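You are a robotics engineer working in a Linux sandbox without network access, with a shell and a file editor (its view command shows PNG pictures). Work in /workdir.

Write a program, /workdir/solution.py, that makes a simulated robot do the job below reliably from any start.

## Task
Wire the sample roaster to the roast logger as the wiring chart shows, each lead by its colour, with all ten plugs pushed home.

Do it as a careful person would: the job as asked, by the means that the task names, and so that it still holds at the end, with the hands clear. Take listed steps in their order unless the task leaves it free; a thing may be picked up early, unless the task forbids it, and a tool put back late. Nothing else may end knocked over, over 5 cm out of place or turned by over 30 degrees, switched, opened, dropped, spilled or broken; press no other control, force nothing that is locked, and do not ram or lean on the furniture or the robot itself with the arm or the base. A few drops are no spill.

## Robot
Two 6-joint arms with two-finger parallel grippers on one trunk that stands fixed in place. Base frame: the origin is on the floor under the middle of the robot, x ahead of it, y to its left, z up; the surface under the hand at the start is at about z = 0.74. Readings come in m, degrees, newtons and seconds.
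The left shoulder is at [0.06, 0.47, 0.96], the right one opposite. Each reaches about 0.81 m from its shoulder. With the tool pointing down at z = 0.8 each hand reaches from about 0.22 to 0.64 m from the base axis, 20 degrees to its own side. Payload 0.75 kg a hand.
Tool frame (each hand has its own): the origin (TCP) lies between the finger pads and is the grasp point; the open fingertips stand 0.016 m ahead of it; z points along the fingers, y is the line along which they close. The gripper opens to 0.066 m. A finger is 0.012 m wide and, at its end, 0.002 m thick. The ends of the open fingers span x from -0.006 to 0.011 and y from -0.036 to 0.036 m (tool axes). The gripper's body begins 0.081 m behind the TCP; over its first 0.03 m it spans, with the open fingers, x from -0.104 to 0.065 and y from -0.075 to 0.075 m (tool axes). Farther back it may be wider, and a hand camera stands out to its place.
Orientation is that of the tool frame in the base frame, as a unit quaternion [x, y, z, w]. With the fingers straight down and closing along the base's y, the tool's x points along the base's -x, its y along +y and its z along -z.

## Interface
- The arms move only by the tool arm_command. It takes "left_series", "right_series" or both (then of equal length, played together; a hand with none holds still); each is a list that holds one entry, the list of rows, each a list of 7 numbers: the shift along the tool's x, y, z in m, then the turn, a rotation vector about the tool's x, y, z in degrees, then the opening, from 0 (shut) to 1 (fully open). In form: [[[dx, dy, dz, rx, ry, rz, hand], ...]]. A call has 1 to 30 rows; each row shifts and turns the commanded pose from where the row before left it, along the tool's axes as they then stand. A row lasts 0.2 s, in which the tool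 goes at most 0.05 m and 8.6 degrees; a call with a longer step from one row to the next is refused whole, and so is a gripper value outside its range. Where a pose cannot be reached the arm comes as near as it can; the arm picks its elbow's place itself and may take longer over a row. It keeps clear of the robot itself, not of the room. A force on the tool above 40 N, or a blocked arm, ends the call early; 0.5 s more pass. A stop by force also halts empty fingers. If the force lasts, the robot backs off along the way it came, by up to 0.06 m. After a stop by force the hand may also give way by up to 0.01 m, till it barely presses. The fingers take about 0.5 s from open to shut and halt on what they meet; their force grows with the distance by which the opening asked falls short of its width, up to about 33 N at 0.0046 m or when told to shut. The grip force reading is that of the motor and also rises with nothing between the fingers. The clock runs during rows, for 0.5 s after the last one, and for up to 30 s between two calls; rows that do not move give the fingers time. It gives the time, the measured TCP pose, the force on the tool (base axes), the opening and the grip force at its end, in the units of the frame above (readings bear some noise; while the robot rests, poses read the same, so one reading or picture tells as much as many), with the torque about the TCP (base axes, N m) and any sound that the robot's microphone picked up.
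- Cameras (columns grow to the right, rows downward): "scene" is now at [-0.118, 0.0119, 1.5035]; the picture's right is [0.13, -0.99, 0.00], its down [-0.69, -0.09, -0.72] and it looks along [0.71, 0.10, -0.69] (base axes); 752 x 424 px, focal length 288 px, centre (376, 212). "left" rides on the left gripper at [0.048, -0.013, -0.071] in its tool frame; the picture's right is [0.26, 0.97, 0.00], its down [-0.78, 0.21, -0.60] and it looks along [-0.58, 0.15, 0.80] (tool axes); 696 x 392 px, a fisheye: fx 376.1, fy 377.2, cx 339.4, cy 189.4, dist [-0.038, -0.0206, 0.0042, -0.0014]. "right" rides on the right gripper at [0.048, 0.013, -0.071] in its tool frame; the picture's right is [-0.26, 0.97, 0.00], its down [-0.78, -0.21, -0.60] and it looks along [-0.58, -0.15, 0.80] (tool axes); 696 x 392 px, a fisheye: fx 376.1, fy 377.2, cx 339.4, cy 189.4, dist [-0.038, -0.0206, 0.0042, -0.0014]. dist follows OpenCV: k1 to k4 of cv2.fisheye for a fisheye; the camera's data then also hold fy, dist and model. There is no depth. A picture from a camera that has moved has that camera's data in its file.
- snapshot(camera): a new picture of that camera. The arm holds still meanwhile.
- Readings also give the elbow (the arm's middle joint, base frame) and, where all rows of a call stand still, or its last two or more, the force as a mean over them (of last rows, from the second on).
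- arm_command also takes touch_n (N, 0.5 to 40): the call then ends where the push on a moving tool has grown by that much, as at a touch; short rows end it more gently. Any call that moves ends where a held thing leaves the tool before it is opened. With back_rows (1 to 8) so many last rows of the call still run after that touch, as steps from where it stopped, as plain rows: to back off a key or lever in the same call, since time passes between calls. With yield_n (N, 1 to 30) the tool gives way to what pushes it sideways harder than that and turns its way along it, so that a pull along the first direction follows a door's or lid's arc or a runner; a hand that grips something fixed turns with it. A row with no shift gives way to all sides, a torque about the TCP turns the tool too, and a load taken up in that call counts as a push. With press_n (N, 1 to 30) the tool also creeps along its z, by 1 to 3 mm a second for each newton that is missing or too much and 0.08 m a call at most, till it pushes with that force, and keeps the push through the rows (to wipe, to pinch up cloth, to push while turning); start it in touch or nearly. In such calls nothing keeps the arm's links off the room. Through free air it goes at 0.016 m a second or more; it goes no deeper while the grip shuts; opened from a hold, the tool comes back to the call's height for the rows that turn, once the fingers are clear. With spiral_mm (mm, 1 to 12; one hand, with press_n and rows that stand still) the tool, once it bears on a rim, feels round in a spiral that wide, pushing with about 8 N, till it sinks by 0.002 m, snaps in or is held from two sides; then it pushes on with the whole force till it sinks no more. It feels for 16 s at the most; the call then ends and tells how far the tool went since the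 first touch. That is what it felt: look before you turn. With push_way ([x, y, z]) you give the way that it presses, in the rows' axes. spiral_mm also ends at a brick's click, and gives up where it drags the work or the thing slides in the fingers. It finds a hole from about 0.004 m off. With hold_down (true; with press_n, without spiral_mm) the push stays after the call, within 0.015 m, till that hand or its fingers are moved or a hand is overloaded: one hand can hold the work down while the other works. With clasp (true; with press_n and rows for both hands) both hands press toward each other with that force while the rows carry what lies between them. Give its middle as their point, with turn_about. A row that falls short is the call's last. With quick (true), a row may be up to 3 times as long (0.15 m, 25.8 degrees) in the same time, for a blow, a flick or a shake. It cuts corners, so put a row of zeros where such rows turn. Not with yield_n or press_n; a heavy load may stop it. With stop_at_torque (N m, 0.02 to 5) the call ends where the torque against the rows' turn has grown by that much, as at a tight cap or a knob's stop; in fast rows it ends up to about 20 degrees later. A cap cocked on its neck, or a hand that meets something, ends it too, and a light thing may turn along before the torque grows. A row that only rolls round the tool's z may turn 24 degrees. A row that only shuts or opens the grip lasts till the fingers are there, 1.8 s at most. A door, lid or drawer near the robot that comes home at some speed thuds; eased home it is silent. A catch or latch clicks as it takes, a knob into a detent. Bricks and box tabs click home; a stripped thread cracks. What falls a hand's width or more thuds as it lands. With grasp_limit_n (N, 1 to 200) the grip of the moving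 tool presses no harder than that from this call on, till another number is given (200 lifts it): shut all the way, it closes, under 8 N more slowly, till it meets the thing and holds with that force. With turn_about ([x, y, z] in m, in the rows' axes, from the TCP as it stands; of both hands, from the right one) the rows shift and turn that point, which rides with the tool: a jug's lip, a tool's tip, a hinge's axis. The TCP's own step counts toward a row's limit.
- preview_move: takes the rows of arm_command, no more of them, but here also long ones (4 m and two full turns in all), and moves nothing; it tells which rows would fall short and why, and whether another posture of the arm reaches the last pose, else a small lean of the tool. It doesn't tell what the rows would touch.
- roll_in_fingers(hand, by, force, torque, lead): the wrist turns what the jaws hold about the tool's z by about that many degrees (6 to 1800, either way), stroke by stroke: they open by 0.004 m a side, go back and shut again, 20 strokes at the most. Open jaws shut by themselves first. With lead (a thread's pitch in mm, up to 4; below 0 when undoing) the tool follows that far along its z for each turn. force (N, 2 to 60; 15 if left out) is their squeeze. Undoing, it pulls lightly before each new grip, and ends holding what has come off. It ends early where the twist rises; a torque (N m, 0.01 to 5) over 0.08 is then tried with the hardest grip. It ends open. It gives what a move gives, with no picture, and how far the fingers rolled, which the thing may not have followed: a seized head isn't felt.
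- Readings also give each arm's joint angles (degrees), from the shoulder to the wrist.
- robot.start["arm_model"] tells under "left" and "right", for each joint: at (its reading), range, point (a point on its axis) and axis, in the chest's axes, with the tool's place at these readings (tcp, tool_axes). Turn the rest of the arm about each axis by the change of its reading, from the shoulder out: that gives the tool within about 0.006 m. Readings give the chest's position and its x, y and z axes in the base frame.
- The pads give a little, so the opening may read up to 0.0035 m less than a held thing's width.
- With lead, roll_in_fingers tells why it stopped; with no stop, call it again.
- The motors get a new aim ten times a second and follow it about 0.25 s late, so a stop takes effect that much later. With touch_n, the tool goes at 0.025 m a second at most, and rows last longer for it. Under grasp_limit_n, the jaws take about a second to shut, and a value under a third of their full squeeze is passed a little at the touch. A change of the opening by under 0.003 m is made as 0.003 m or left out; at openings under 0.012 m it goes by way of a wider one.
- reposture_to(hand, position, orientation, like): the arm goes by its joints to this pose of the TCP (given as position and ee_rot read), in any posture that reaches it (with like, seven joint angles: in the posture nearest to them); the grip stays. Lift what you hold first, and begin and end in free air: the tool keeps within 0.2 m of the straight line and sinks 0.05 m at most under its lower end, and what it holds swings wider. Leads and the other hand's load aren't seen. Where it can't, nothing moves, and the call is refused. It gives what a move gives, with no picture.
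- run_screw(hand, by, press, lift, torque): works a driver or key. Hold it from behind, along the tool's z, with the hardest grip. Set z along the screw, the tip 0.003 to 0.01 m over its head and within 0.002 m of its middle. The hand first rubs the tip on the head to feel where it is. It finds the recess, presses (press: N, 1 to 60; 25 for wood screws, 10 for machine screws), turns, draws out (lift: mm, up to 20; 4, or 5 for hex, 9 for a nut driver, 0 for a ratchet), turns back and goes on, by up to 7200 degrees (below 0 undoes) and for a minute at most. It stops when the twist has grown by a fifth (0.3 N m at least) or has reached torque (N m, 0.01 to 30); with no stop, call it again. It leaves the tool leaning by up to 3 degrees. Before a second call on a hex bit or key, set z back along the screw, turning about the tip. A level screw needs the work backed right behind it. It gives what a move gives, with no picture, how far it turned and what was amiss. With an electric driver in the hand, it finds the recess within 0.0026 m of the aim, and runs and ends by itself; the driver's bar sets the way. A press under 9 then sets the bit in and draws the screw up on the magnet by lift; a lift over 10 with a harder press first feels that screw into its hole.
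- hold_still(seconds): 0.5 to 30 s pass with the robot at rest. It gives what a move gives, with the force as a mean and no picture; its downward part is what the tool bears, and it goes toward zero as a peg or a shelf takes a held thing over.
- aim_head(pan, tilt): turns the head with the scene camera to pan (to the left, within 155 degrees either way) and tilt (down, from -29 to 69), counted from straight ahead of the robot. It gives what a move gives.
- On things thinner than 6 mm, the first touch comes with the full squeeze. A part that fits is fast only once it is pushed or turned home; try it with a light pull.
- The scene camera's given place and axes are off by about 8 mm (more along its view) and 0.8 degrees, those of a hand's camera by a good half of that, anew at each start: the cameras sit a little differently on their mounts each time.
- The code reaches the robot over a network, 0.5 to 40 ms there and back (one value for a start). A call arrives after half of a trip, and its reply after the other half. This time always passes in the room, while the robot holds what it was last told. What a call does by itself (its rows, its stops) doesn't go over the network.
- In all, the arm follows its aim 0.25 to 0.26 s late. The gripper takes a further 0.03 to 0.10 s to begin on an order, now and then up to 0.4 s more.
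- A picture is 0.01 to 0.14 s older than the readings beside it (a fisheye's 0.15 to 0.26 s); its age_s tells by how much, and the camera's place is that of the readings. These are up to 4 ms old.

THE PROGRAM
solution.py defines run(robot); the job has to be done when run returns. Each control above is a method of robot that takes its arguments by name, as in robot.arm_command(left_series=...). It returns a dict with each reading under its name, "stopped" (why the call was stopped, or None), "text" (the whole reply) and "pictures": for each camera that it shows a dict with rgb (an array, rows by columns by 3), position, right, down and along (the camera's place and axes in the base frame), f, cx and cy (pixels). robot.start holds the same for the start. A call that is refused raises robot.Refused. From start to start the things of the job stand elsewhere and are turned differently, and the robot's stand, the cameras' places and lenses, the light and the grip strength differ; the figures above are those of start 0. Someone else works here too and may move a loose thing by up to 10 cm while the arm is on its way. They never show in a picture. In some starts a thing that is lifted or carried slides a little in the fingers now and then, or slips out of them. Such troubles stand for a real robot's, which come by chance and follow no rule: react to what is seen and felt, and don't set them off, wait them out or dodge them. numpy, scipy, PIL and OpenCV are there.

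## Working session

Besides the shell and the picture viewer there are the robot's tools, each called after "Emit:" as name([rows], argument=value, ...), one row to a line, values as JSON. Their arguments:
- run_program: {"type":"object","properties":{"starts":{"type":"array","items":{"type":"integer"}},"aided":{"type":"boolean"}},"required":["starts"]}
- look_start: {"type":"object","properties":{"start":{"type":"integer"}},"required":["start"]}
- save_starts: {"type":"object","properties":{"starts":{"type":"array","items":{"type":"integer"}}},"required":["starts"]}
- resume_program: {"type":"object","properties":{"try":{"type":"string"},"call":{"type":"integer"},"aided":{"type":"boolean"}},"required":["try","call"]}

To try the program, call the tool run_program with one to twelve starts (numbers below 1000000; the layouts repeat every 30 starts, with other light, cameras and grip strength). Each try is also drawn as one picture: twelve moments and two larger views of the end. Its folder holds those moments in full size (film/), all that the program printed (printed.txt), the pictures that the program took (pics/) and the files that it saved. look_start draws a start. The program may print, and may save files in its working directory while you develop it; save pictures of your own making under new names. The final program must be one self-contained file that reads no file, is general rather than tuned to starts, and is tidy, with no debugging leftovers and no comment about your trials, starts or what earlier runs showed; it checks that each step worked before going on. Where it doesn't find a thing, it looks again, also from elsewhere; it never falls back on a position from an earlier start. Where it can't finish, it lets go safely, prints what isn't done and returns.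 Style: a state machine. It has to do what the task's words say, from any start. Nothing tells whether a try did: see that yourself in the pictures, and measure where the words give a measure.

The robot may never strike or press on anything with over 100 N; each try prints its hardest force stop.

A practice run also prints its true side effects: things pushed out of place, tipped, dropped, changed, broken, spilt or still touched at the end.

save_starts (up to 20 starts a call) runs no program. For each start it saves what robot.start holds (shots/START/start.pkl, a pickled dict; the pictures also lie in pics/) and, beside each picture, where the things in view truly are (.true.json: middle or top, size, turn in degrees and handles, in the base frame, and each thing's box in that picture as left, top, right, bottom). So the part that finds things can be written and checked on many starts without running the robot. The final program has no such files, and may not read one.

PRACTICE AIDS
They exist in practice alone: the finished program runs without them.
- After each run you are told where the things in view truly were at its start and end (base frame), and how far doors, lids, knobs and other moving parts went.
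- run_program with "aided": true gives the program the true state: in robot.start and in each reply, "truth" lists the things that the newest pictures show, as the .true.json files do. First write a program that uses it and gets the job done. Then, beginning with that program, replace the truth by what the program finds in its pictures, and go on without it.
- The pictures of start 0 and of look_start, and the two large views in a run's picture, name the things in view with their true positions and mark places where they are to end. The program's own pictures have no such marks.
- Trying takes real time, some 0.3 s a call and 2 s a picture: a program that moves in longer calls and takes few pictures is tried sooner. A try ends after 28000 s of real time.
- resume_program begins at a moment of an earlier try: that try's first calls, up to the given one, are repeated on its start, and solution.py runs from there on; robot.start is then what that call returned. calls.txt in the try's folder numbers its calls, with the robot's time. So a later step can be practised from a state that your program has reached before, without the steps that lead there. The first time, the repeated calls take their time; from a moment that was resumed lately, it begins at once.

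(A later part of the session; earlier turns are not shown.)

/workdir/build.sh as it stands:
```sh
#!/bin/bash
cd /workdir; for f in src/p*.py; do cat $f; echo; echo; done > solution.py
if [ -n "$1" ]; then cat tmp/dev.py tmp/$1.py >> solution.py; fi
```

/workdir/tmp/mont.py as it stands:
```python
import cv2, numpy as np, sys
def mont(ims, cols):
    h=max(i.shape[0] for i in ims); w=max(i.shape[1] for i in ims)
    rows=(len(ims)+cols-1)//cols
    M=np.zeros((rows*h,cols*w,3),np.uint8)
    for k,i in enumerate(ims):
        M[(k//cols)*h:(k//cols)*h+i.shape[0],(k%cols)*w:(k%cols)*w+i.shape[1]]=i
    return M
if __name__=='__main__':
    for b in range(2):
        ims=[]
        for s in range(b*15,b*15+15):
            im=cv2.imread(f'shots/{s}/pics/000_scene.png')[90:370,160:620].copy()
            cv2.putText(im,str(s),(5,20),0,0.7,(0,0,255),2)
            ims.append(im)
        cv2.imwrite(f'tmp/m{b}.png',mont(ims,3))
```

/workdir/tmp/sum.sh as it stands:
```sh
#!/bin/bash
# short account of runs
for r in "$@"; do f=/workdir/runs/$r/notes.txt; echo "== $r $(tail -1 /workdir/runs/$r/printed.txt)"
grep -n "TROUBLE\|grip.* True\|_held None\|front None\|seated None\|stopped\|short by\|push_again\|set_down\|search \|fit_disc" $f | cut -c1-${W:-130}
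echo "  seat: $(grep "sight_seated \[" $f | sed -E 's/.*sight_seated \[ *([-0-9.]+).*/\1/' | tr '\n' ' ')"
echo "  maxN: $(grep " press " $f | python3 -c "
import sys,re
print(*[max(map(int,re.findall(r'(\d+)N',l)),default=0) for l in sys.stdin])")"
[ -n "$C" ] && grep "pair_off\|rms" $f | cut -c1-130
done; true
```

Emit:
run_program(starts=[111,112,113,114,115,116,117,118,119,120,121,122])

```text
start 111: the program ran to its end; ended at 871 s after 669 calls; force stops 0; side effects: none; picture: runs/046_start111/film.png
truly, at the start (base frame, m): yellow lead middle [0.327, -0.077, 0.743]; yellow plug middle [0.288, 0.223, 0.747], turned 7.0 degrees; yellow plug middle [0.365, -0.378, 0.747], turned 7.0 degrees; green lead middle [0.517, -0.031, 0.743]; green plug middle [0.5, 0.272, 0.747], turned 3.0 degrees; green plug middle [0.535, -0.333, 0.747], turned 5.0 degrees; white lead middle [0.418, 0.106, 0.744]; white plug middle [0.476, 0.399, 0.747], turned -3.0 degrees; white plug middle [0.366, -0.191, 0.747], turned -11.0 degrees; blue lead middle [0.252, -0.023, 0.743]; blue plug middle [0.249, 0.277, 0.747], turned 1.0 degrees; blue plug middle [0.255, -0.324, 0.747], turned 1.0 degrees; red lead middle [0.473, 0.132, 0.743]; red plug middle [0.425, 0.424, 0.747], turned -3.0 degrees; red plug middle [0.497, -0.162, 0.747], turned 7.0 degrees
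truly, at the end (base frame, m): yellow lead middle [0.392, 0.114, 0.757]; yellow plug middle [0.524, 0.295, 0.785], turned -90.0 degrees; yellow plug middle [0.524, -0.065, 0.785], turned 90.0 degrees; green lead middle [0.469, 0.055, 0.755]; green plug middle [0.524, 0.245, 0.785], turned -90.0 degrees; green plug middle [0.524, -0.115, 0.785], turned 90.0 degrees; white lead middle [0.45, 0.024, 0.757]; white plug middle [0.524, 0.195, 0.785], turned -90.0 degrees; white plug middle [0.524, -0.015, 0.785], turned 91.0 degrees; blue lead middle [0.393, -0.026, 0.76]; blue plug middle [0.522, 0.145, 0.785], turned -90.0 degrees; blue plug middle [0.522, -0.215, 0.785], turned 90.0 degrees; red lead middle [0.453, 0.025, 0.759]; red plug middle [0.522, 0.095, 0.785], turned -90.0 degrees; red plug middle [0.522, -0.165, 0.785], turned -90.0 degrees; new ring burr middle [0.376, -0.55, 0.751], turned -90.0 degrees
All ten plugs are home.
{'pecks': 10, 'snaps': np.int64(10), 'relays': 0, 'troubles': 0, 'again': 0}

start 112: the program ran to its end; ended at 1037 s after 808 calls; force stops 1, the hardest at 40 N; side effects: none; picture: runs/046_start112/film.png
truly, at the start (base frame, m): yellow lead middle [0.406, 0.22, 0.743]; yellow plug middle [0.395, 0.522, 0.747], turned 3.0 degrees; yellow plug middle [0.419, -0.082, 0.747], turned 1.0 degrees; green lead middle [0.516, 0.172, 0.743]; green plug middle [0.531, 0.475, 0.747], turned -3.0 degrees; green plug middle [0.502, -0.13, 0.747], turned -3.0 degrees; white lead middle [0.359, 0.049, 0.743]; white plug middle [0.367, 0.352, 0.747], turned -2.0 degrees; white plug middle [0.351, -0.254, 0.747], turned -2.0 degrees; blue lead middle [0.262, 0.118, 0.743]; blue plug middle [0.234, 0.418,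 0.747], turned 5.0 degrees; blue plug middle [0.29, -0.181, 0.747], turned 5.0 degrees; red lead middle [0.399, 0.133, 0.744]; red plug middle [0.43, 0.416, 0.747], turned 18.0 degrees; red plug middle [0.386, -0.159, 0.747], turned 3.0 degrees
truly, at the end (base frame, m): yellow lead middle [0.394, 0.171, 0.757]; yellow plug middle [0.524, 0.345, 0.785], turned -90.0 degrees; yellow plug middle [0.524, -0.015, 0.785], turned 90.0 degrees; green lead middle [0.402, 0.134, 0.756]; green plug middle [0.524, 0.295, 0.785], turned -90.0 degrees; green plug middle [0.524, -0.065, 0.785], turned 90.0 degrees; white lead middle [0.375, 0.123, 0.758]; white plug middle [0.524, 0.245, 0.785], turned -90.0 degrees; white plug middle [0.524, 0.035, 0.785], turned 90.0 degrees; blue lead middle [0.392, 0.02, 0.76]; blue plug middle [0.522, 0.195, 0.785], turned -90.0 degrees; blue plug middle [0.522, -0.165, 0.785], turned 90.0 degrees; red lead middle [0.382, 0.04, 0.757]; red plug middle [0.522, 0.145, 0.785], turned -90.0 degrees; red plug middle [0.522, -0.115, 0.785], turned 90.0 degrees; new ring burr middle [0.376, -0.5, 0.751], turned -90.0 degrees
grasp: something is in the way of the fingers
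All ten plugs are home.
{'pecks': 11, 'snaps': np.int64(10), 'relays': 2, 'troubles': 1, 'again': 1}

start 113: the program ran to its end; ended at 999 s after 788 calls; force stops 1, the hardest at 40 N; side effects: none; picture: runs/046_start113/film.png
truly, at the start (base frame, m): yellow lead middle [0.386, 0.263, 0.743]; yellow plug middle [0.404, 0.557, 0.747], turned -19.0 degrees; yellow plug middle [0.375, -0.033, 0.747], turned -10.0 degrees; green lead middle [0.444, 0.026, 0.743]; green plug middle [0.494, 0.325, 0.747], turned -9.0 degrees; green plug middle [0.394, -0.273, 0.747], turned -9.0 degrees; white lead middle [0.392, 0.233, 0.743]; white plug middle [0.354, 0.532, 0.747], turned 3.0 degrees; white plug middle [0.445, -0.064, 0.747], turned 9.0 degrees; blue lead middle [0.284, 0.213, 0.743]; blue plug middle [0.299, 0.513, 0.747], turned -3.0 degrees; blue plug middle [0.269, -0.087, 0.747], turned -3.0 degrees; red lead middle [0.359, 0.088, 0.744]; red plug middle [0.438, 0.375, 0.747], turned -11.0 degrees; red plug middle [0.303, -0.205, 0.747], turned -12.0 degrees
truly, at the end (base frame, m): yellow lead middle [0.393, 0.217, 0.759]; yellow plug middle [0.524, 0.395, 0.785], turned -90.0 degrees; yellow plug middle [0.524, 0.035, 0.785], turned 90.0 degrees; green lead middle [0.4, 0.148, 0.756]; green plug middle [0.524, 0.345, 0.785], turned -90.0 degrees; green plug middle [0.524, -0.015, 0.785], turned 91.0 degrees; white lead middle [0.378, 0.216, 0.759]; white plug middle [0.524, 0.295, 0.785], turned -90.0 degrees; white plug middle [0.524, 0.085, 0.785], turned 90.0 degrees; blue lead middle [0.391, 0.071, 0.761]; blue plug middle [0.522, 0.245, 0.785], turned -90.0 degrees; blue plug middle [0.522, -0.115, 0.785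], turned 90.0 degrees; red lead middle [0.379, 0.058, 0.757]; red plug middle [0.521, 0.195, 0.784], turned -90.0 degrees; red plug middle [0.522, -0.065, 0.785], turned 90.0 degrees; new ring burr middle [0.376, -0.45, 0.751], turned -90.0 degrees
grasp: something is in the way of the fingers
All ten plugs are home.
{'pecks': 10, 'snaps': np.int64(10), 'relays': 2, 'troubles': 1, 'again': 1}

start 114: the program ran to its end; ended at 962 s after 774 calls; force stops 1, the hardest at 40 N; side effects: none; picture: runs/046_start114/film.png
truly, at the start (base frame, m): yellow lead middle [0.445, -0.131, 0.743]; yellow plug middle [0.422, 0.161, 0.747], turned 24.0 degrees; yellow plug middle [0.416, -0.431, 0.747], turned -7.0 degrees; green lead middle [0.485, 0.049, 0.743]; green plug middle [0.463, 0.35, 0.747], turned 4.0 degrees; green plug middle [0.505, -0.254, 0.747], turned 4.0 degrees; white lead middle [0.415, -0.026, 0.744]; white plug middle [0.361, 0.265, 0.747], turned -3.0 degrees; white plug middle [0.481, -0.315, 0.747], turned -2.0 degrees; blue lead middle [0.287, -0.042, 0.743]; blue plug middle [0.28, 0.259, 0.747], turned 1.0 degrees; blue plug middle [0.293, -0.343, 0.747], turned 1.0 degrees; red lead middle [0.399, -0.039, 0.743]; red plug middle [0.419, 0.252, 0.747], turned 12.0 degrees; red plug middle [0.39, -0.336, 0.747], turned -2.0 degrees
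truly, at the end (base frame, m): yellow lead middle [0.393, 0.062, 0.758]; yellow plug middle [0.524, 0.245, 0.785], turned -90.0 degrees; yellow plug middle [0.524, -0.115, 0.785], turned 90.0 degrees; green lead middle [0.398, 0.037, 0.758]; green plug middle [0.524, 0.195, 0.785], turned -90.0 degrees; green plug middle [0.524, -0.165, 0.785], turned 89.0 degrees; white lead middle [0.373, 0.032, 0.758]; white plug middle [0.524, 0.145, 0.785], turned -90.0 degrees; white plug middle [0.524, -0.065, 0.785], turned 90.0 degrees; blue lead middle [0.391, -0.081, 0.761]; blue plug middle [0.522, 0.095, 0.785], turned -90.0 degrees; blue plug middle [0.522, -0.265, 0.785], turned 90.0 degrees; red lead middle [0.379, -0.102, 0.756]; red plug middle [0.522, 0.045, 0.785], turned -90.0 degrees; red plug middle [0.522, -0.215, 0.785], turned 90.0 degrees; new ring burr middle [0.376, -0.6, 0.751], turned -90.0 degrees
All ten plugs are home.
{'pecks': 10, 'snaps': np.int64(10), 'relays': 1, 'troubles': 0, 'again': 2}

start 115: the program ran to its end; ended at 831 s after 672 calls; force stops 0; side effects: none; picture: runs/046_start115/film.png
truly, at the start (base frame, m): yellow lead middle [0.289, -0.125, 0.744]; yellow plug middle [0.312, 0.167, 0.747], turned 15.0 degrees; yellow plug middle [0.265, -0.42, 0.747], turned 7.0 degrees; green lead middle [0.46, 0.006, 0.744]; green plug middle [0.445, 0.306, 0.747], turned 2.0 degrees; green plug middle [0.461, -0.296, 0.747], turned 2.0 degrees; white lead middle [0.488, -0.092, 0.743]; white plug middle [0.474, 0.209, 0.747], turned -1.0 degrees; white plug middle [0.502, -0.392, 0.747], turned 8.0 degrees; blue lead middle [0.288, -0.102, 0.743]; blue plug middle [0.267, 0.196, 0.747], turned 2.0 degrees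; blue plug middle [0.315, -0.4, 0.747], turned 4.0 degrees; red lead middle [0.488, -0.125, 0.744]; red plug middle [0.413, 0.166, 0.747], turned 15.0 degrees; red plug middle [0.547, -0.418, 0.747], turned 16.0 degrees
truly, at the end (base frame, m): yellow lead middle [0.393, 0.014, 0.759]; yellow plug middle [0.524, 0.195, 0.785], turned -90.0 degrees; yellow plug middle [0.524, -0.165, 0.785], turned 90.0 degrees; green lead middle [0.399, -0.015, 0.757]; green plug middle [0.524, 0.145, 0.785], turned -90.0 degrees; green plug middle [0.524, -0.215, 0.785], turned 90.0 degrees; white lead middle [0.425, -0.047, 0.759]; white plug middle [0.524, 0.095, 0.785], turned -90.0 degrees; white plug middle [0.524, -0.115, 0.785], turned 90.0 degrees; blue lead middle [0.392, -0.13, 0.759]; blue plug middle [0.522, 0.045, 0.785], turned -90.0 degrees; blue plug middle [0.522, -0.315, 0.785], turned 90.0 degrees; red lead middle [0.428, -0.134, 0.758]; red plug middle [0.522, -0.005, 0.785], turned -90.0 degrees; red plug middle [0.522, -0.265, 0.785], turned 90.0 degrees; new ring burr middle [0.376, -0.65, 0.751], turned -90.0 degrees
All ten plugs are home.
{'pecks': 10, 'snaps': np.int64(10), 'relays': 0, 'troubles': 0, 'again': 0}

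start 116: the program ran to its end; ended at 883 s after 696 calls; force stops 0; side effects: none; picture: runs/046_start116/film.png
truly, at the start (base frame, m): yellow lead middle [0.39, 0.147, 0.743]; yellow plug middle [0.36, 0.449, 0.747], turned 6.0 degrees; yellow plug middle [0.419, -0.154, 0.747], turned 6.0 degrees; green lead middle [0.46, -0.044, 0.744]; green plug middle [0.5, 0.255, 0.747], turned 2.0 degrees; green plug middle [0.408, -0.342, 0.747], turned -9.0 degrees; white lead middle [0.468, 0.054, 0.743]; white plug middle [0.439, 0.352, 0.747], turned 2.0 degrees; white plug middle [0.507, -0.244, 0.747], turned 5.0 degrees; blue lead middle [0.32, -0.015, 0.743]; blue plug middle [0.292, 0.284, 0.747], turned 5.0 degrees; blue plug middle [0.347, -0.315, 0.747], turned 5.0 degrees; red lead middle [0.477, 0.123, 0.743]; red plug middle [0.454, 0.419, 0.747], turned 1.0 degrees; red plug middle [0.476, -0.172, 0.747], turned -8.0 degrees
truly, at the end (base frame, m): yellow lead middle [0.396, 0.106, 0.757]; yellow plug middle [0.524, 0.295, 0.785], turned -90.0 degrees; yellow plug middle [0.524, -0.065, 0.785], turned 90.0 degrees; green lead middle [0.412, 0.041, 0.757]; green plug middle [0.524, 0.245, 0.785], turned -90.0 degrees; green plug middle [0.524, -0.115, 0.785], turned 90.0 degrees; white lead middle [0.375, 0.102, 0.757]; white plug middle [0.524, 0.195, 0.785], turned -90.0 degrees; white plug middle [0.524, -0.015, 0.785], turned 90.0 degrees; blue lead middle [0.394, -0.024, 0.759]; blue plug middle [0.522, 0.145, 0.785], turned -90.0 degrees; blue plug middle [0.522, -0.215, 0.785], turned 90.0 degrees; red lead middle [0.441, 0.003, 0.759]; red plug middle [0.522, 0.095, 0.785], turned -90.0 degrees; red plug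 middle [0.522, -0.165, 0.785], turned 89.0 degrees; new ring burr middle [0.376, -0.55, 0.751], turned -90.0 degrees
All ten plugs are home.
{'pecks': 10, 'snaps': np.int64(10), 'relays': 1, 'troubles': 0, 'again': 0}

start 117: the program ran to its end; ended at 880 s after 702 calls; force stops 0; side effects: none; picture: runs/046_start117/film.png
truly, at the start (base frame, m): yellow lead middle [0.357, -0.041, 0.743]; yellow plug middle [0.302, 0.257, 0.747], turned 11.0 degrees; yellow plug middle [0.412, -0.339, 0.747], turned 10.0 degrees; green lead middle [0.448, 0.097, 0.744]; green plug middle [0.454, 0.4, 0.747], turned 1.0 degrees; green plug middle [0.424, -0.205, 0.747], turned -7.0 degrees; white lead middle [0.285, -0.021, 0.743]; white plug middle [0.235, 0.278, 0.747], turned 10.0 degrees; white plug middle [0.336, -0.32, 0.747], turned 10.0 degrees; blue lead middle [0.307, 0.038, 0.744]; blue plug middle [0.334, 0.337, 0.747], turned -5.0 degrees; blue plug middle [0.279, -0.261, 0.747], turned -3.0 degrees; red lead middle [0.451, -0.068, 0.743]; red plug middle [0.458, 0.232, 0.75], turned -8.0 degrees; red plug middle [0.459, -0.368, 0.747], turned -1.0 degrees
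truly, at the end (base frame, m): yellow lead middle [0.394, 0.111, 0.758]; yellow plug middle [0.524, 0.295, 0.785], turned -90.0 degrees; yellow plug middle [0.524, -0.065, 0.785], turned 90.0 degrees; green lead middle [0.399, 0.08, 0.757]; green plug middle [0.524, 0.245, 0.785], turned -90.0 degrees; green plug middle [0.524, -0.115, 0.785], turned 90.0 degrees; white lead middle [0.377, 0.063, 0.759]; white plug middle [0.524, 0.195, 0.785], turned -90.0 degrees; white plug middle [0.524, -0.015, 0.785], turned 90.0 degrees; blue lead middle [0.392, -0.019, 0.761]; blue plug middle [0.522, 0.145, 0.785], turned -90.0 degrees; blue plug middle [0.521, -0.214, 0.785], turned 86.0 degrees; red lead middle [0.379, -0.048, 0.756]; red plug middle [0.522, 0.095, 0.785], turned -90.0 degrees; red plug middle [0.522, -0.165, 0.785], turned 90.0 degrees; new ring burr middle [0.376, -0.55, 0.751], turned -90.0 degrees
All ten plugs are home.
{'pecks': 10, 'snaps': np.int64(10), 'relays': 0, 'troubles': 0, 'again': 2}

start 118: the program ran to its end; ended at 907 s after 713 calls; force stops 0; side effects: none; picture: runs/046_start118/film.png
truly, at the start (base frame, m): yellow lead middle [0.329, 0.048, 0.743]; yellow plug middle [0.338, 0.351, 0.747], turned -2.0 degrees; yellow plug middle [0.32, -0.255, 0.747], turned -2.0 degrees; green lead middle [0.504, 0.111, 0.743]; green plug middle [0.508, 0.414, 0.747], turned -1.0 degrees; green plug middle [0.501, -0.192, 0.747], turned -1.0 degrees; white lead middle [0.449, 0.073, 0.743]; white plug middle [0.469, 0.375, 0.747], turned -4.0 degrees; white plug middle [0.429, -0.23, 0.747], turned -4.0 degrees; blue lead middle [0.304, 0.153, 0.743]; blue plug middle [0.341, 0.451, 0.747], turned -7.0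 degrees; blue plug middle [0.267, -0.146, 0.747], turned -7.0 degrees; red lead middle [0.439, 0.201, 0.743]; red plug middle [0.497, 0.496, 0.747], turned -10.0 degrees; red plug middle [0.38, -0.094, 0.747], turned -11.0 degrees
truly, at the end (base frame, m): yellow lead middle [0.393, 0.213, 0.758]; yellow plug middle [0.524, 0.395, 0.785], turned -90.0 degrees; yellow plug middle [0.524, 0.035, 0.785], turned 90.0 degrees; green lead middle [0.461, 0.16, 0.755]; green plug middle [0.524, 0.345, 0.785], turned -90.0 degrees; green plug middle [0.524, -0.015, 0.785], turned 91.0 degrees; white lead middle [0.377, 0.17, 0.758]; white plug middle [0.524, 0.295, 0.785], turned -90.0 degrees; white plug middle [0.524, 0.085, 0.785], turned 90.0 degrees; blue lead middle [0.392, 0.07, 0.76]; blue plug middle [0.522, 0.245, 0.785], turned -90.0 degrees; blue plug middle [0.522, -0.115, 0.785], turned 90.0 degrees; red lead middle [0.418, 0.089, 0.757]; red plug middle [0.522, 0.195, 0.785], turned -90.0 degrees; red plug middle [0.522, -0.065, 0.785], turned -62.0 degrees; new ring burr middle [0.376, -0.45, 0.751], turned -90.0 degrees
All ten plugs are home.
{'pecks': 10, 'snaps': np.int64(10), 'relays': 1, 'troubles': 0, 'again': 0}

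start 119: the program ran to its end; ended at 1001 s after 763 calls; force stops 0; side effects: none; picture: runs/046_start119/film.png
truly, at the start (base frame, m): yellow lead middle [0.417, 0.061, 0.743]; yellow plug middle [0.36, 0.358, 0.747], turned 11.0 degrees; yellow plug middle [0.475, -0.237, 0.747], turned 11.0 degrees; green lead middle [0.501, -0.16, 0.743]; green plug middle [0.494, 0.143, 0.747], turned 1.0 degrees; green plug middle [0.508, -0.463, 0.747], turned 1.0 degrees; white lead middle [0.314, -0.12, 0.743]; white plug middle [0.289, 0.181, 0.747], turned 2.0 degrees; white plug middle [0.346, -0.421, 0.747], turned 7.0 degrees; blue lead middle [0.283, -0.009, 0.743]; blue plug middle [0.268, 0.288, 0.747], turned 1.0 degrees; blue plug middle [0.299, -0.306, 0.747], turned 11.0 degrees; red lead middle [0.404, -0.056, 0.743]; red plug middle [0.333, 0.236, 0.747], turned 14.0 degrees; red plug middle [0.475, -0.348, 0.747], turned 14.0 degrees
truly, at the end (base frame, m): yellow lead middle [0.4, 0.028, 0.755]; yellow plug middle [0.524, 0.195, 0.785], turned -90.0 degrees; yellow plug middle [0.524, -0.165, 0.785], turned 90.0 degrees; green lead middle [0.479, -0.071, 0.755]; green plug middle [0.524, 0.145, 0.785], turned -90.0 degrees; green plug middle [0.524, -0.215, 0.785], turned 91.0 degrees; white lead middle [0.432, -0.097, 0.768]; white plug middle [0.524, 0.095, 0.785], turned -89.0 degrees; white plug middle [0.524, -0.115, 0.785], turned 90.0 degrees; blue lead middle [0.417, -0.097, 0.763]; blue plug middle [0.522, 0.045, 0.785], turned -90.0 degrees; blue plug middle [0.522, -0.315, 0.785], turned 90.0 degrees; red lead middle [0.38, -0.13, 0.755]; red plug middle [0.522, -0.005, 0.785], turned -90.0 degrees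; red plug middle [0.522, -0.265, 0.785], turned 90.0 degrees; new ring burr middle [0.376, -0.65, 0.751], turned -90.0 degrees
grasp: something is in the way of the fingers
All ten plugs are home.
{'pecks': 10, 'snaps': np.int64(10), 'relays': 1, 'troubles': 1, 'again': 1}

start 120: the program ran to its end; ended at 1002 s after 757 calls; force stops 0; side effects: none; picture: runs/046_start120/film.png
truly, at the start (base frame, m): yellow lead middle [0.346, 0.24, 0.743]; yellow plug middle [0.366, 0.542, 0.747], turned -4.0 degrees; yellow plug middle [0.326, -0.063, 0.747], turned -4.0 degrees; green lead middle [0.491, 0.148, 0.743]; green plug middle [0.513, 0.45, 0.747], turned -4.0 degrees; green plug middle [0.471, -0.154, 0.747], turned 1.0 degrees; white lead middle [0.294, 0.078, 0.743]; white plug middle [0.288, 0.377, 0.747], turned -3.0 degrees; white plug middle [0.301, -0.221, 0.747], turned -1.0 degrees; blue lead middle [0.289, 0.075, 0.744]; blue plug middle [0.33, 0.371, 0.747], turned -8.0 degrees; blue plug middle [0.246, -0.221, 0.747], turned -7.0 degrees; red lead middle [0.451, 0.22, 0.743]; red plug middle [0.413, 0.519, 0.747], turned 7.0 degrees; red plug middle [0.492, -0.078, 0.747], turned 11.0 degrees
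truly, at the end (base frame, m): yellow lead middle [0.394, 0.203, 0.758]; yellow plug middle [0.524, 0.395, 0.785], turned -90.0 degrees; yellow plug middle [0.524, 0.035, 0.785], turned 89.0 degrees; green lead middle [0.396, 0.174, 0.756]; green plug middle [0.524, 0.345, 0.785], turned -90.0 degrees; green plug middle [0.524, -0.015, 0.785], turned 90.0 degrees; white lead middle [0.375, 0.173, 0.758]; white plug middle [0.524, 0.295, 0.785], turned -90.0 degrees; white plug middle [0.524, 0.085, 0.785], turned 90.0 degrees; blue lead middle [0.392, 0.076, 0.76]; blue plug middle [0.522, 0.245, 0.785], turned -90.0 degrees; blue plug middle [0.522, -0.115, 0.785], turned 90.0 degrees; red lead middle [0.392, 0.108, 0.759]; red plug middle [0.522, 0.195, 0.785], turned -90.0 degrees; red plug middle [0.522, -0.065, 0.785], turned 90.0 degrees; new ring burr middle [0.376, -0.45, 0.751], turned -90.0 degrees
All ten plugs are home.
{'pecks': 10, 'snaps': np.int64(10), 'relays': 0, 'troubles': 0, 'again': 2}

start 121: the program ran to its end; ended at 1015 s after 830 calls; force stops 0; side effects: none; picture: runs/046_start121/film.png
truly, at the start (base frame, m): yellow lead middle [0.361, 0.034, 0.743]; yellow plug middle [0.356, 0.337, 0.747], turned 1.0 degrees; yellow plug middle [0.367, -0.269, 0.747], turned 1.0 degrees; green lead middle [0.408, -0.168, 0.743]; green plug middle [0.376, 0.133, 0.747], turned 6.0 degrees; green plug middle [0.44, -0.469, 0.747], turned 6.0 degrees; white lead middle [0.305, -0.062, 0.743]; white plug middle [0.32, 0.24, 0.747], turned -3.0 degrees; white plug middle [0.29, -0.365, 0.747], turned -3.0 degrees; blue lead middle [0.257, 0.01, 0.743]; blue plug middle [0.277, 0.31, 0.747], turned -4.0 degrees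; blue plug middle [0.238, -0.29, 0.747], turned -4.0 degrees; red lead middle [0.45, -0.119, 0.743]; red plug middle [0.412, 0.179, 0.747], turned 7.0 degrees; red plug middle [0.487, -0.417, 0.747], turned 7.0 degrees
truly, at the end (base frame, m): yellow lead middle [0.342, 0.018, 0.758]; yellow plug middle [0.474, 0.195, 0.785], turned -90.0 degrees; yellow plug middle [0.474, -0.165, 0.785], turned 90.0 degrees; green lead middle [0.345, -0.039, 0.757]; green plug middle [0.474, 0.145, 0.785], turned -90.0 degrees; green plug middle [0.474, -0.215, 0.785], turned 90.0 degrees; white lead middle [0.325, -0.026, 0.759]; white plug middle [0.474, 0.095, 0.785], turned -90.0 degrees; white plug middle [0.474, -0.115, 0.785], turned 90.0 degrees; blue lead middle [0.341, -0.131, 0.761]; blue plug middle [0.472, 0.045, 0.785], turned -90.0 degrees; blue plug middle [0.472, -0.315, 0.785], turned 90.0 degrees; red lead middle [0.333, -0.161, 0.756]; red plug middle [0.472, -0.005, 0.785], turned -90.0 degrees; red plug middle [0.472, -0.265, 0.785], turned 90.0 degrees; new ring burr middle [0.326, -0.65, 0.751], turned -90.0 degrees
All ten plugs are home.
{'pecks': 10, 'snaps': np.int64(10), 'relays': 0, 'troubles': 0, 'again': 5}

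start 122: the program ran to its end; ended at 832 s after 658 calls; force stops 0; side effects: none; picture: runs/046_start122/film.png
truly, at the start (base frame, m): yellow lead middle [0.273, -0.021, 0.743]; yellow plug middle [0.305, 0.28, 0.747], turned -6.0 degrees; yellow plug middle [0.241, -0.322, 0.747], turned -6.0 degrees; green lead middle [0.502, 0.044, 0.743]; green plug middle [0.499, 0.347, 0.747], turned 1.0 degrees; green plug middle [0.506, -0.259, 0.747], turned 1.0 degrees; white lead middle [0.433, 0.133, 0.744]; white plug middle [0.377, 0.429, 0.747], turned 9.0 degrees; white plug middle [0.48, -0.163, 0.747], turned 6.0 degrees; blue lead middle [0.236, 0.067, 0.743]; blue plug middle [0.232, 0.368, 0.747], turned 1.0 degrees; blue plug middle [0.229, -0.234, 0.747], turned -4.0 degrees; red lead middle [0.455, 0.066, 0.744]; red plug middle [0.419, 0.352, 0.747], turned 29.0 degrees; red plug middle [0.461, -0.229, 0.747], turned 15.0 degrees
truly, at the end (base frame, m): yellow lead middle [0.391, 0.119, 0.759]; yellow plug middle [0.524, 0.295, 0.785], turned -90.0 degrees; yellow plug middle [0.524, -0.065, 0.785], turned 90.0 degrees; green lead middle [0.448, 0.06, 0.755]; green plug middle [0.524, 0.245, 0.785], turned -90.0 degrees; green plug middle [0.524, -0.115, 0.785], turned 90.0 degrees; white lead middle [0.41, 0.117, 0.758]; white plug middle [0.524, 0.195, 0.785], turned -90.0 degrees; white plug middle [0.524, -0.015, 0.785], turned 91.0 degrees; blue lead middle [0.392, -0.03, 0.76]; blue plug middle [0.522, 0.145, 0.785], turned -90.0 degrees; blue plug middle [0.522, -0.215, 0.785], turned 90.0 degrees; red lead middle [0.38, -0.044, 0.755]; red plug middle [0.522, 0.095, 0.785], turned -90.0 degrees; red plug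 middle [0.522, -0.165, 0.785], turned 90.0 degrees; new ring burr middle [0.376, -0.55, 0.751], turned -90.0 degrees
All ten plugs are home.
{'pecks': 10, 'snaps': np.int64(10), 'relays': 0, 'troubles': 0, 'again': 0}
```

```bash
cd /workdir && ./build.sh; W=170 tmp/sum.sh 046_start113 046_start117 046_start121; cat tmp/seat2.py | head -40
```

```text
== 046_start113 {'pecks': 10, 'snaps': np.int64(10), 'relays': 2, 'troubles': 1, 'again': 1}
60:175 push_again the blue plug for socket 4 of the roaster
96:    grip left True 0 -6 0.02 0.0 0.0 0
102:273 set_down the green plug for socket 2 of the roaster
137:      TEXT 366 ['stopped in row 1 (left hand): the force on the tool passed its limit at 40 N (the readings are from after the ']
210:  TROUBLE something is in the way of the fingers w0.0252 #80
216:    grip right True 20 0 0.012 0.027 0.0 0
222:569 set_down the green plug for socket 3 of the logger
  seat: -14.6 -14.7 -14.7 -14.6 -13.7 -14.3 -14.2 -13.8 -13.7 -13.4 -13.4 -14.9 -14.4 -15. -14.2 -13.9 -14. -13.4 -13.4 -13.5 -13.3 
  maxN: 25 31 28 32 30 23 28 32 30 32 28
== 046_start117 {'pecks': 10, 'snaps': np.int64(10), 'relays': 0, 'troubles': 0, 'again': 2}
83:217 push_again the white plug for socket 3 of the roaster
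139:358 push_again the yellow plug for socket 1 of the roaster
  seat: -14. -14.4 -14.7 -14.4 -13.8 -14.6 -14.2 -13.8 -13.6 -13.8 -13.6 -13.6 -14.3 -14.8 -14.5 -14.1 -14.4 -13.5 -13.7 -13.6 -13.8 -13.4 
  maxN: 23 27 23 37 25 23 32 33 28 27 23 28
== 046_start121 {'pecks': 10, 'snaps': np.int64(10), 'relays': 0, 'troubles': 0, 'again': 5}
131:347 push_again the yellow plug for socket 1 of the roaster
265:672 push_again the red plug for socket 5 of the roaster
277:698 push_again the blue plug for socket 4 of the roaster
289:723 push_again the white plug for socket 3 of the roaster
343:770 push_again the green plug for socket 2 of the roaster
  seat: -13.1 -13.8 -13.6 -13.7 -14.6 -14.6 -13.5 -13.4 -13.7 -13.4 -13.8 -14.3 -14.3 -15. -14.7 -14.9 -14.7 -14.3 -14.6 -13.6 -13.5 -13.4 -13.6 -13.7 -14.3 -14.2 -14.5 -14.5 -13.7 -14.5 -13.5 -13.5 -13.6 -13.4 -13.5 -14.3 -14.6 -14.4 -14.2 -14.4 -13.5 -13.5 -13.5 -13.6 -13.6 
  maxN: 29 30 29 28 25 30 27 25 26 26 32 34 29 29 32
import sys,re,collections,numpy as np
R=collections.defaultdict(list)
for r in sys.argv[1:]:
    first={}; key=None; front=None
    for l in open(f'{r}/notes.txt'):
        m=re.match(r'\d+ (\w+) the (\w+) plug for socket \d of the (\w+)',l)
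        if m:
            key=m[2][0]+m[3][0].upper()
            if m[1]=='release': first.pop(key,None)
        m=re.search(r'sight_front \[ *([-\d.]+) +([-\d.]+) +([-\d.]+)',l)
        if m: front=[float(v) for v in m.groups()]
        if 'sight_front None' in l: front=None
        m=re.search(r'sight_seated \[ *([-\d.]+) +([-\d.]+) +([-\d.]+) *\] \[ *([-\d.]+)',l)
        if m and front:
            x,roll=float(m[1]),float(m[4]); v=np.array([-x,-(x+front[0]),roll])
            if key in first: R[key].append((*(v-first[key]),r[5:]))
            else: first[key]=v
for k,v in sorted(R.items(),key=lambda i:i[0][::-1]):
    a=np.array([x[:3] for x in v]); print(k,len(a),'rel %.2f %.2f'%(np.median(a[:,0]),a[:,0].std()),'abs %.2f %.2f'%(np.median(a[:,1]),a[:,1].std()),'roll %.1f'%np.median(abs(a[:,2])), '>0.7: %.2f'%np.mean(a[:,0]>0.7))
    print('     ',' '.join('%s:%.1f/%.1f/%.0f'%(x[3],*x[:3]) for x in v if x[0]>0.7 or abs(x[2])>8))
```

```bash
cd /workdir && ls runs/046_start117; grep -n "blue" runs/046_start117/notes.txt | cut -c1-200 | head -40
```

```text
cal.pkl
calls.txt
film
film.png
log.pkl
notes.txt
pics
printed.txt
solution.py
36:    -> the blue plug for socket 4 of the roaster [334.  331.8 747. ] [ 0.  0. 85.]
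37:103 locate the blue plug for socket 4 of the roaster
40:105 grasp the blue plug for socket 4 of the roaster
45:118 carry the blue plug for socket 4 of the roaster
47:120 line_up the blue plug for socket 4 of the roaster
51:135 insert the blue plug for socket 4 of the roaster
55:153 release the blue plug for socket 4 of the roaster
56:156 check the blue plug for socket 4 of the roaster
59:158 survey the blue plug for socket 4 of the roaster
244:    -> the blue plug for socket 5 of the logger [ 284.  -280.5  747. ] [  0.   0. -85.]
245:621 locate the blue plug for socket 5 of the logger
248:623 grasp the blue plug for socket 5 of the logger
253:638 carry the blue plug for socket 5 of the logger
255:640 line_up the blue plug for socket 5 of the logger
259:654 insert the blue plug for socket 5 of the logger
263:674 release the blue plug for socket 5 of the logger
264:677 check the blue plug for socket 5 of the logger
267:679 survey the blue plug for socket 5 of the logger
268:679 inspect the blue plug for socket 5 of the logger
269:679 survey the blue plug for socket 5 of the logger
274:682 check the blue plug for socket 4 of the roaster
277:684 survey the blue plug for socket 4 of the roaster
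306:699 check the blue plug for socket 5 of the logger
309:701 survey the blue plug for socket 5 of the logger
310:701 inspect the blue plug for socket 5 of the logger
311:701 finish the blue plug for socket 5 of the logger
```

```bash
cd /workdir && sed -n 244,311p runs/046_start117/notes.txt | cut -c1-420; ls runs/046_start117/film
```

```text
    -> the blue plug for socket 5 of the logger [ 284.  -280.5  747. ] [  0.   0. -85.]
621 locate the blue plug for socket 5 of the logger
     seek_plug [ 287.1 -273.9  746.3] [  0.6   2.5 -87.4] #86 1.00 1.00 1.00 1.00
    grip right False 32 0 0.025 0.0 0.0 0
623 grasp the blue plug for socket 5 of the logger
     sight_plug [ 287.3 -274.3  746. ] [ -1.3   3.1 -88. ] #87 0.91 0.97
     creep 9: (-3.3 0.6 -0.1) (-2.0 0.3 -0.5) (0.4 -0.6 0.0) #87
     close_on 0.0127 [ 0.6  1.1 10.5] [-179.9  -32.2  179.9] #87
     sight_held [ 0.1 -0.3 11.5] [179.8 -32.7 179.6] #88 1.00
638 carry the blue plug for socket 5 of the logger
     sight_held [ 0.  -0.2 11.8] [-179.9  -33.8  179.7] #89 1.00
640 line_up the blue plug for socket 5 of the logger
     creep 11: (-17.9 0.0 0.3) (-15.3 -0.6 -0.3) (-12.9 1.2 -0.4) #89
     sight_held [-0.3 -0.3 12. ] [-179.8  -32.6  179.6] #90 1.00
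     sight_front [ 549.1 -133.   782.1] #90 0.95
654 insert the blue plug for socket 5 of the logger
     creep 15: (-4.7 -0.4 -0.2) (-3.7 0.2 0.3) (-1.1 -0.1 0.7) (0.2 -0.6 0.3) (1.5 0.6 0.0) (2.2 0.1 -1.1) (3.0 0.0 -1.1) (3.9 0.2 -1.0) (4.4 0.2 -1.1) (4.8 0.1 -1.1) #90
      TEXT 673 ['heard: snap']
     press 5: (5.8 0.3 -1.3 15N) (6.9 0.4 -1.4 19N) (10.0 0.2 -1.2 19N) (11.5 0.4 -1.2 22N) (11.6 0.4 -1.3 28N) q [ 36.  37.  95. -41.  37.  71.] #90
674 release the blue plug for socket 5 of the logger
677 check the blue plug for socket 5 of the logger
     sight_front [ 548.9 -133.3  782.5] #91 1.00
     sight_seated [-13.6   1.1  -0.5] [-7.1  0.3 -2.4] #91 0.90 0.68 0.84 0.64 0.44 0.35
679 survey the blue plug for socket 5 of the logger
679 inspect the blue plug for socket 5 of the logger
679 survey the blue plug for socket 5 of the logger
679 check the red plug for socket 5 of the roaster
     sight_front [533.5 196.2 782.1] #92 1.00
     sight_seated [-14.3   0.4  -0.1] [0.  0.3 0.8] #92 1.00 1.00 1.00 1.00 0.94 0.94
682 survey the red plug for socket 5 of the roaster
682 check the blue plug for socket 4 of the roaster
     sight_front [534.3 196.  782.1] #93 1.00
     sight_seated [-14.8   0.3   0. ] [-1.7 -0.2 -0.3] #93 0.96 0.96 0.95 0.95 0.80 0.80
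684 survey the blue plug for socket 4 of the roaster
684 check the white plug for socket 3 of the roaster
     sight_front [535.1 196.8 782.7] #94 0.97
     sight_seated [-14.5   0.2   0.1] [-1.4 -0.2 -0.2] #94 1.00 1.00 0.94
686 survey the white plug for socket 3 of the roaster
686 check the green plug for socket 2 of the roaster
     sight_front [534.9 196.1 782.4] #95 0.95
     sight_seated [-14.1   0.4  -0. ] [12.7  0.7  0.4] #95 0.99 0.99 1.00 1.00 0.51 0.51
688 survey the green plug for socket 2 of the roaster
688 check the yellow plug for socket 1 of the roaster
     sight_front [534.9 196.5 782.9] #96 1.00
     sight_seated [-14.4   0.4   0.2] [15.9 -0.7  0.3] #96 0.96 1.00 0.95 0.96 0.78 0.73
690 survey the yellow plug for socket 1 of the roaster
690 check the white plug for socket 1 of the logger
     sight_front [ 550.1 -133.   783.3] #97 0.70
     sight_seated [-13.5   0.1   0.1] [16.8  0.9  0.4] #97 0.89 0.90 0.41
693 survey the white plug for socket 1 of the logger
693 check the yellow plug for socket 2 of the logger
     sight_front [ 549.7 -132.9  782.9] #98 1.00
     sight_seated [-13.7   0.1  -0.1] [-0.8  0.4 -0.2] #98 1.00 1.00 1.00 1.00 0.51 0.54
695 survey the yellow plug for socket 2 of the logger
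695 check the green plug for socket 3 of the logger
     sight_front [ 549.5 -133.2  782.6] #99 0.96
     sight_seated [-13.6   0.   -0.2] [-3.   0.8 -0.9] #99 1.00 0.97 1.00 0.95 0.51 0.45
697 survey the green plug for socket 3 of the logger
697 check the red plug for socket 4 of the logger
     sight_front [ 549.3 -133.3  782.8] #100 0.97
     sight_seated [-13.8   0.   -0.1] [-0.6  0.6 -0.3] #100 1.00 0.97 1.00 0.97 0.58 0.56
699 survey the red plug for socket 4 of the logger
699 check the blue plug for socket 5 of the logger
     sight_front [ 548.9 -133.2  782.3] #101 1.00
     sight_seated [-13.4   1.2  -0.5] [-11.2   0.6  -3. ] #101 0.99 0.65 0.92 0.58 0.37 0.38
701 survey the blue plug for socket 5 of the logger
701 inspect the blue plug for socket 5 of the logger
701 finish the blue plug for socket 5 of the logger
00_0s.png
01_36s.png
02_96s.png
03_141s.png
04_198s.png
05_263s.png
06_386s.png
07_497s.png
08_598s.png
09_672s.png
10_782s.png
11_880s.png
```

```bash
cd /workdir && sed -n 1,36p runs/046_start113/notes.txt | cut -c1-420;  grep -n -A3 "check the red plug for socket 5 of the roaster" runs/046_start113/notes.txt | cut -c1-200
```

```text
0 find_devices 
4 calibrate 
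     measure left roaster [5, 4, 4, 5, 4, 5, 3] rms 0.22 [531.6 289.8 782.6] -0.0 [-0.1  0.7 -0.8  2.1  1.4  1. ] #7 1.00 1.00 1.00 1.00 1.00 1.00
     measure right logger [5, 5, 5, 4, 3, 4, 3] rms 0.17 [546.6 -20.6 782.5] -0.5 [ 0.   0.5 -0.3 -1.8 -1.4 -1.9] #14 1.00 1.00 1.00 1.00 0.94 1.00
34 read_chart 
     pair_off [0, 1, 2, 3, 4] [94. 97. 95. 95. 92.] [31. 40. 31. 33. 25.] #20
     pair_off [1, 2, 0, 4, 3] [97. 98. 98. 97. 96.] [ 8.  9. 14. 16. 13.] #20
     pair_off [0, 1, 2, 3, 4] [93. 92. 97. 92. 93.] [40. 23. 28. 34. 39.] #20
48 share_out 
     measure left logger [5, 4, 4, 5, 4, 5, 3, 5, 5, 3] rms 0.39 [530.6 -19.4 782.1] -0.2 [-0.2  0.5 -0.7  2.1  1.3  0.9] #23 1.00 1.00 1.00 1.00 1.00 1.00
    arms l l l r l l l r l r
55 survey 
    -> the red plug for socket 5 of the roaster [438.  369.5 747. ] [ 0.  0. 75.]
57 locate the red plug for socket 5 of the roaster
     seek_plug [435.2 371.3 746.7] [ 1.   1.8 80.5] #25 1.00 1.00 0.46 0.46 0.41 0.41
    grip left False 32 0 0.025 0.0 0.0 0
59 grasp the red plug for socket 5 of the roaster
     sight_plug [435.  371.1 746.6] [-1.1  0.6 79.4] #26 1.00 1.00
     creep 8: (-3.8 0.8 0.3) (-1.4 0.6 -0.2) (0.4 0.1 -0.2) #26
     close_on 0.0130 [ 0.1  0.1 10.5] [179.6 -32.2 179.8] #26
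     sight_held [-0.4  0.2 11.1] [ 179.5  -32.6 -179.3] #27 0.97
73 carry the red plug for socket 5 of the roaster
     sight_held [-0.3  0.1 10.9] [ 179.3  -32.7 -179.3] #28 1.00
75 line_up the red plug for socket 5 of the roaster
     creep 12: (-17.8 -0.4 0.1) (-16.0 0.5 -0.3) (-14.0 -0.0 0.1) #28
     sight_held [-0.1  0.  10.6] [ 179.5  -32.3 -179.4] #29 1.00
     sight_front [531.6 291.1 782.9] #29 0.86
90 insert the red plug for socket 5 of the roaster
     creep 14: (-5.7 -1.0 -0.0) (-4.3 0.7 -0.0) (-2.5 0.3 0.0) (-1.7 0.6 0.1) (-0.1 -0.2 1.0) (0.6 -0.5 -0.4) (1.4 -0.4 -0.4) (1.5 -0.5 -0.4) (2.9 -0.4 -0.5) (3.2 -0.4 -0.5) #29
      TEXT 107 ['heard: snap']
     press 4: (4.4 -0.7 -0.4 18N) (5.6 -0.8 -0.7 25N) (9.9 -0.6 -0.2 19N) (10.0 -0.7 -0.4 21N) q [ 39.  36.  97. -47.  28.  75.] #29
108 release the red plug for socket 5 of the roaster
111 check the red plug for socket 5 of the roaster
     sight_front [530.8 289.9 783.3] #30 0.95
     sight_seated [-14.6   0.4  -0.1] [1.1 0.3 1.1] #30 1.00 1.00 1.00 1.00 0.94 0.94
113 survey the red plug for socket 5 of the roaster
33:111 check the red plug for socket 5 of the roaster
34-     sight_front [530.8 289.9 783.3] #30 0.95
35-     sight_seated [-14.6   0.4  -0.1] [1.1 0.3 1.1] #30 1.00 1.00 1.00 1.00 0.94 0.94
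36-113 survey the red plug for socket 5 of the roaster
--
300:765 check the red plug for socket 5 of the roaster
301-     sight_front [531.9 290.2 782.7] #106 1.00
302-     sight_seated [-14.9   0.5   0. ] [-0.9 -0.3  0.3] #106 1.00 1.00 1.00 1.00 0.95 0.95
303-768 survey the red plug for socket 5 of the roaster
```

```bash
cd /workdir && cat tmp/view.py; python3 tmp/view.py runs/046_start117 90,91,100,101 170,60,520,300 2 2
```

```text
import sys,pickle,cv2,numpy as np
sys.path.insert(0,'/workdir/tmp')
from mont import mont
L=pickle.load(open(sys.argv[1]+'/log.pkl','rb'))['log']
idx=[int(i) for i in sys.argv[2].split(',')]
crop=[int(v) for v in sys.argv[3].split(',')] if len(sys.argv)>3 else None
sc=float(sys.argv[4]) if len(sys.argv)>4 else 1
cols=int(sys.argv[5]) if len(sys.argv)>5 else 2
ims=[]
for i in idx:
    im=L[i]['pic']['rgb'][...,::-1]
    if L[i]['cam']!='scene': im=im[::-1,::-1]
    if crop: im=im[crop[1]:crop[3],crop[0]:crop[2]]
    im=cv2.resize(np.ascontiguousarray(im),None,fx=sc,fy=sc,interpolation=cv2.INTER_CUBIC)
    cv2.putText(im,str(i),(5,20),0,0.7,(0,0,255),2); ims.append(im)
cv2.imwrite('/workdir/tmp/a.png',mont(ims,cols))
```

View /workdir/tmp/a.png

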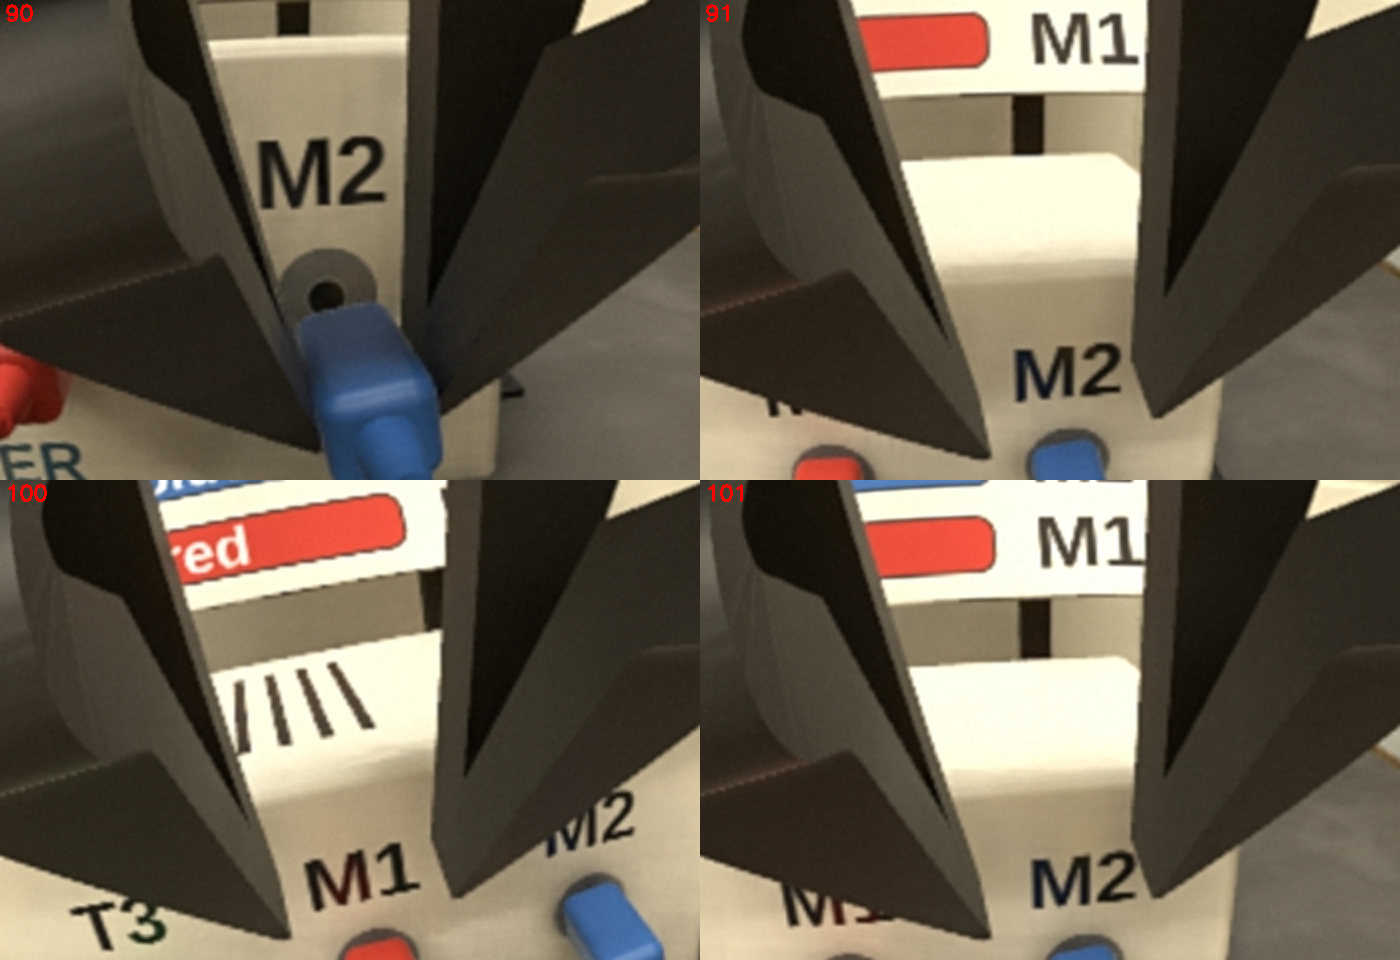

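```bash
cd /workdir && python3 tmp/view.py runs/046_start117 91,101,100,99 260,250,460,392 3.4 2
```

```text
(no output)
```

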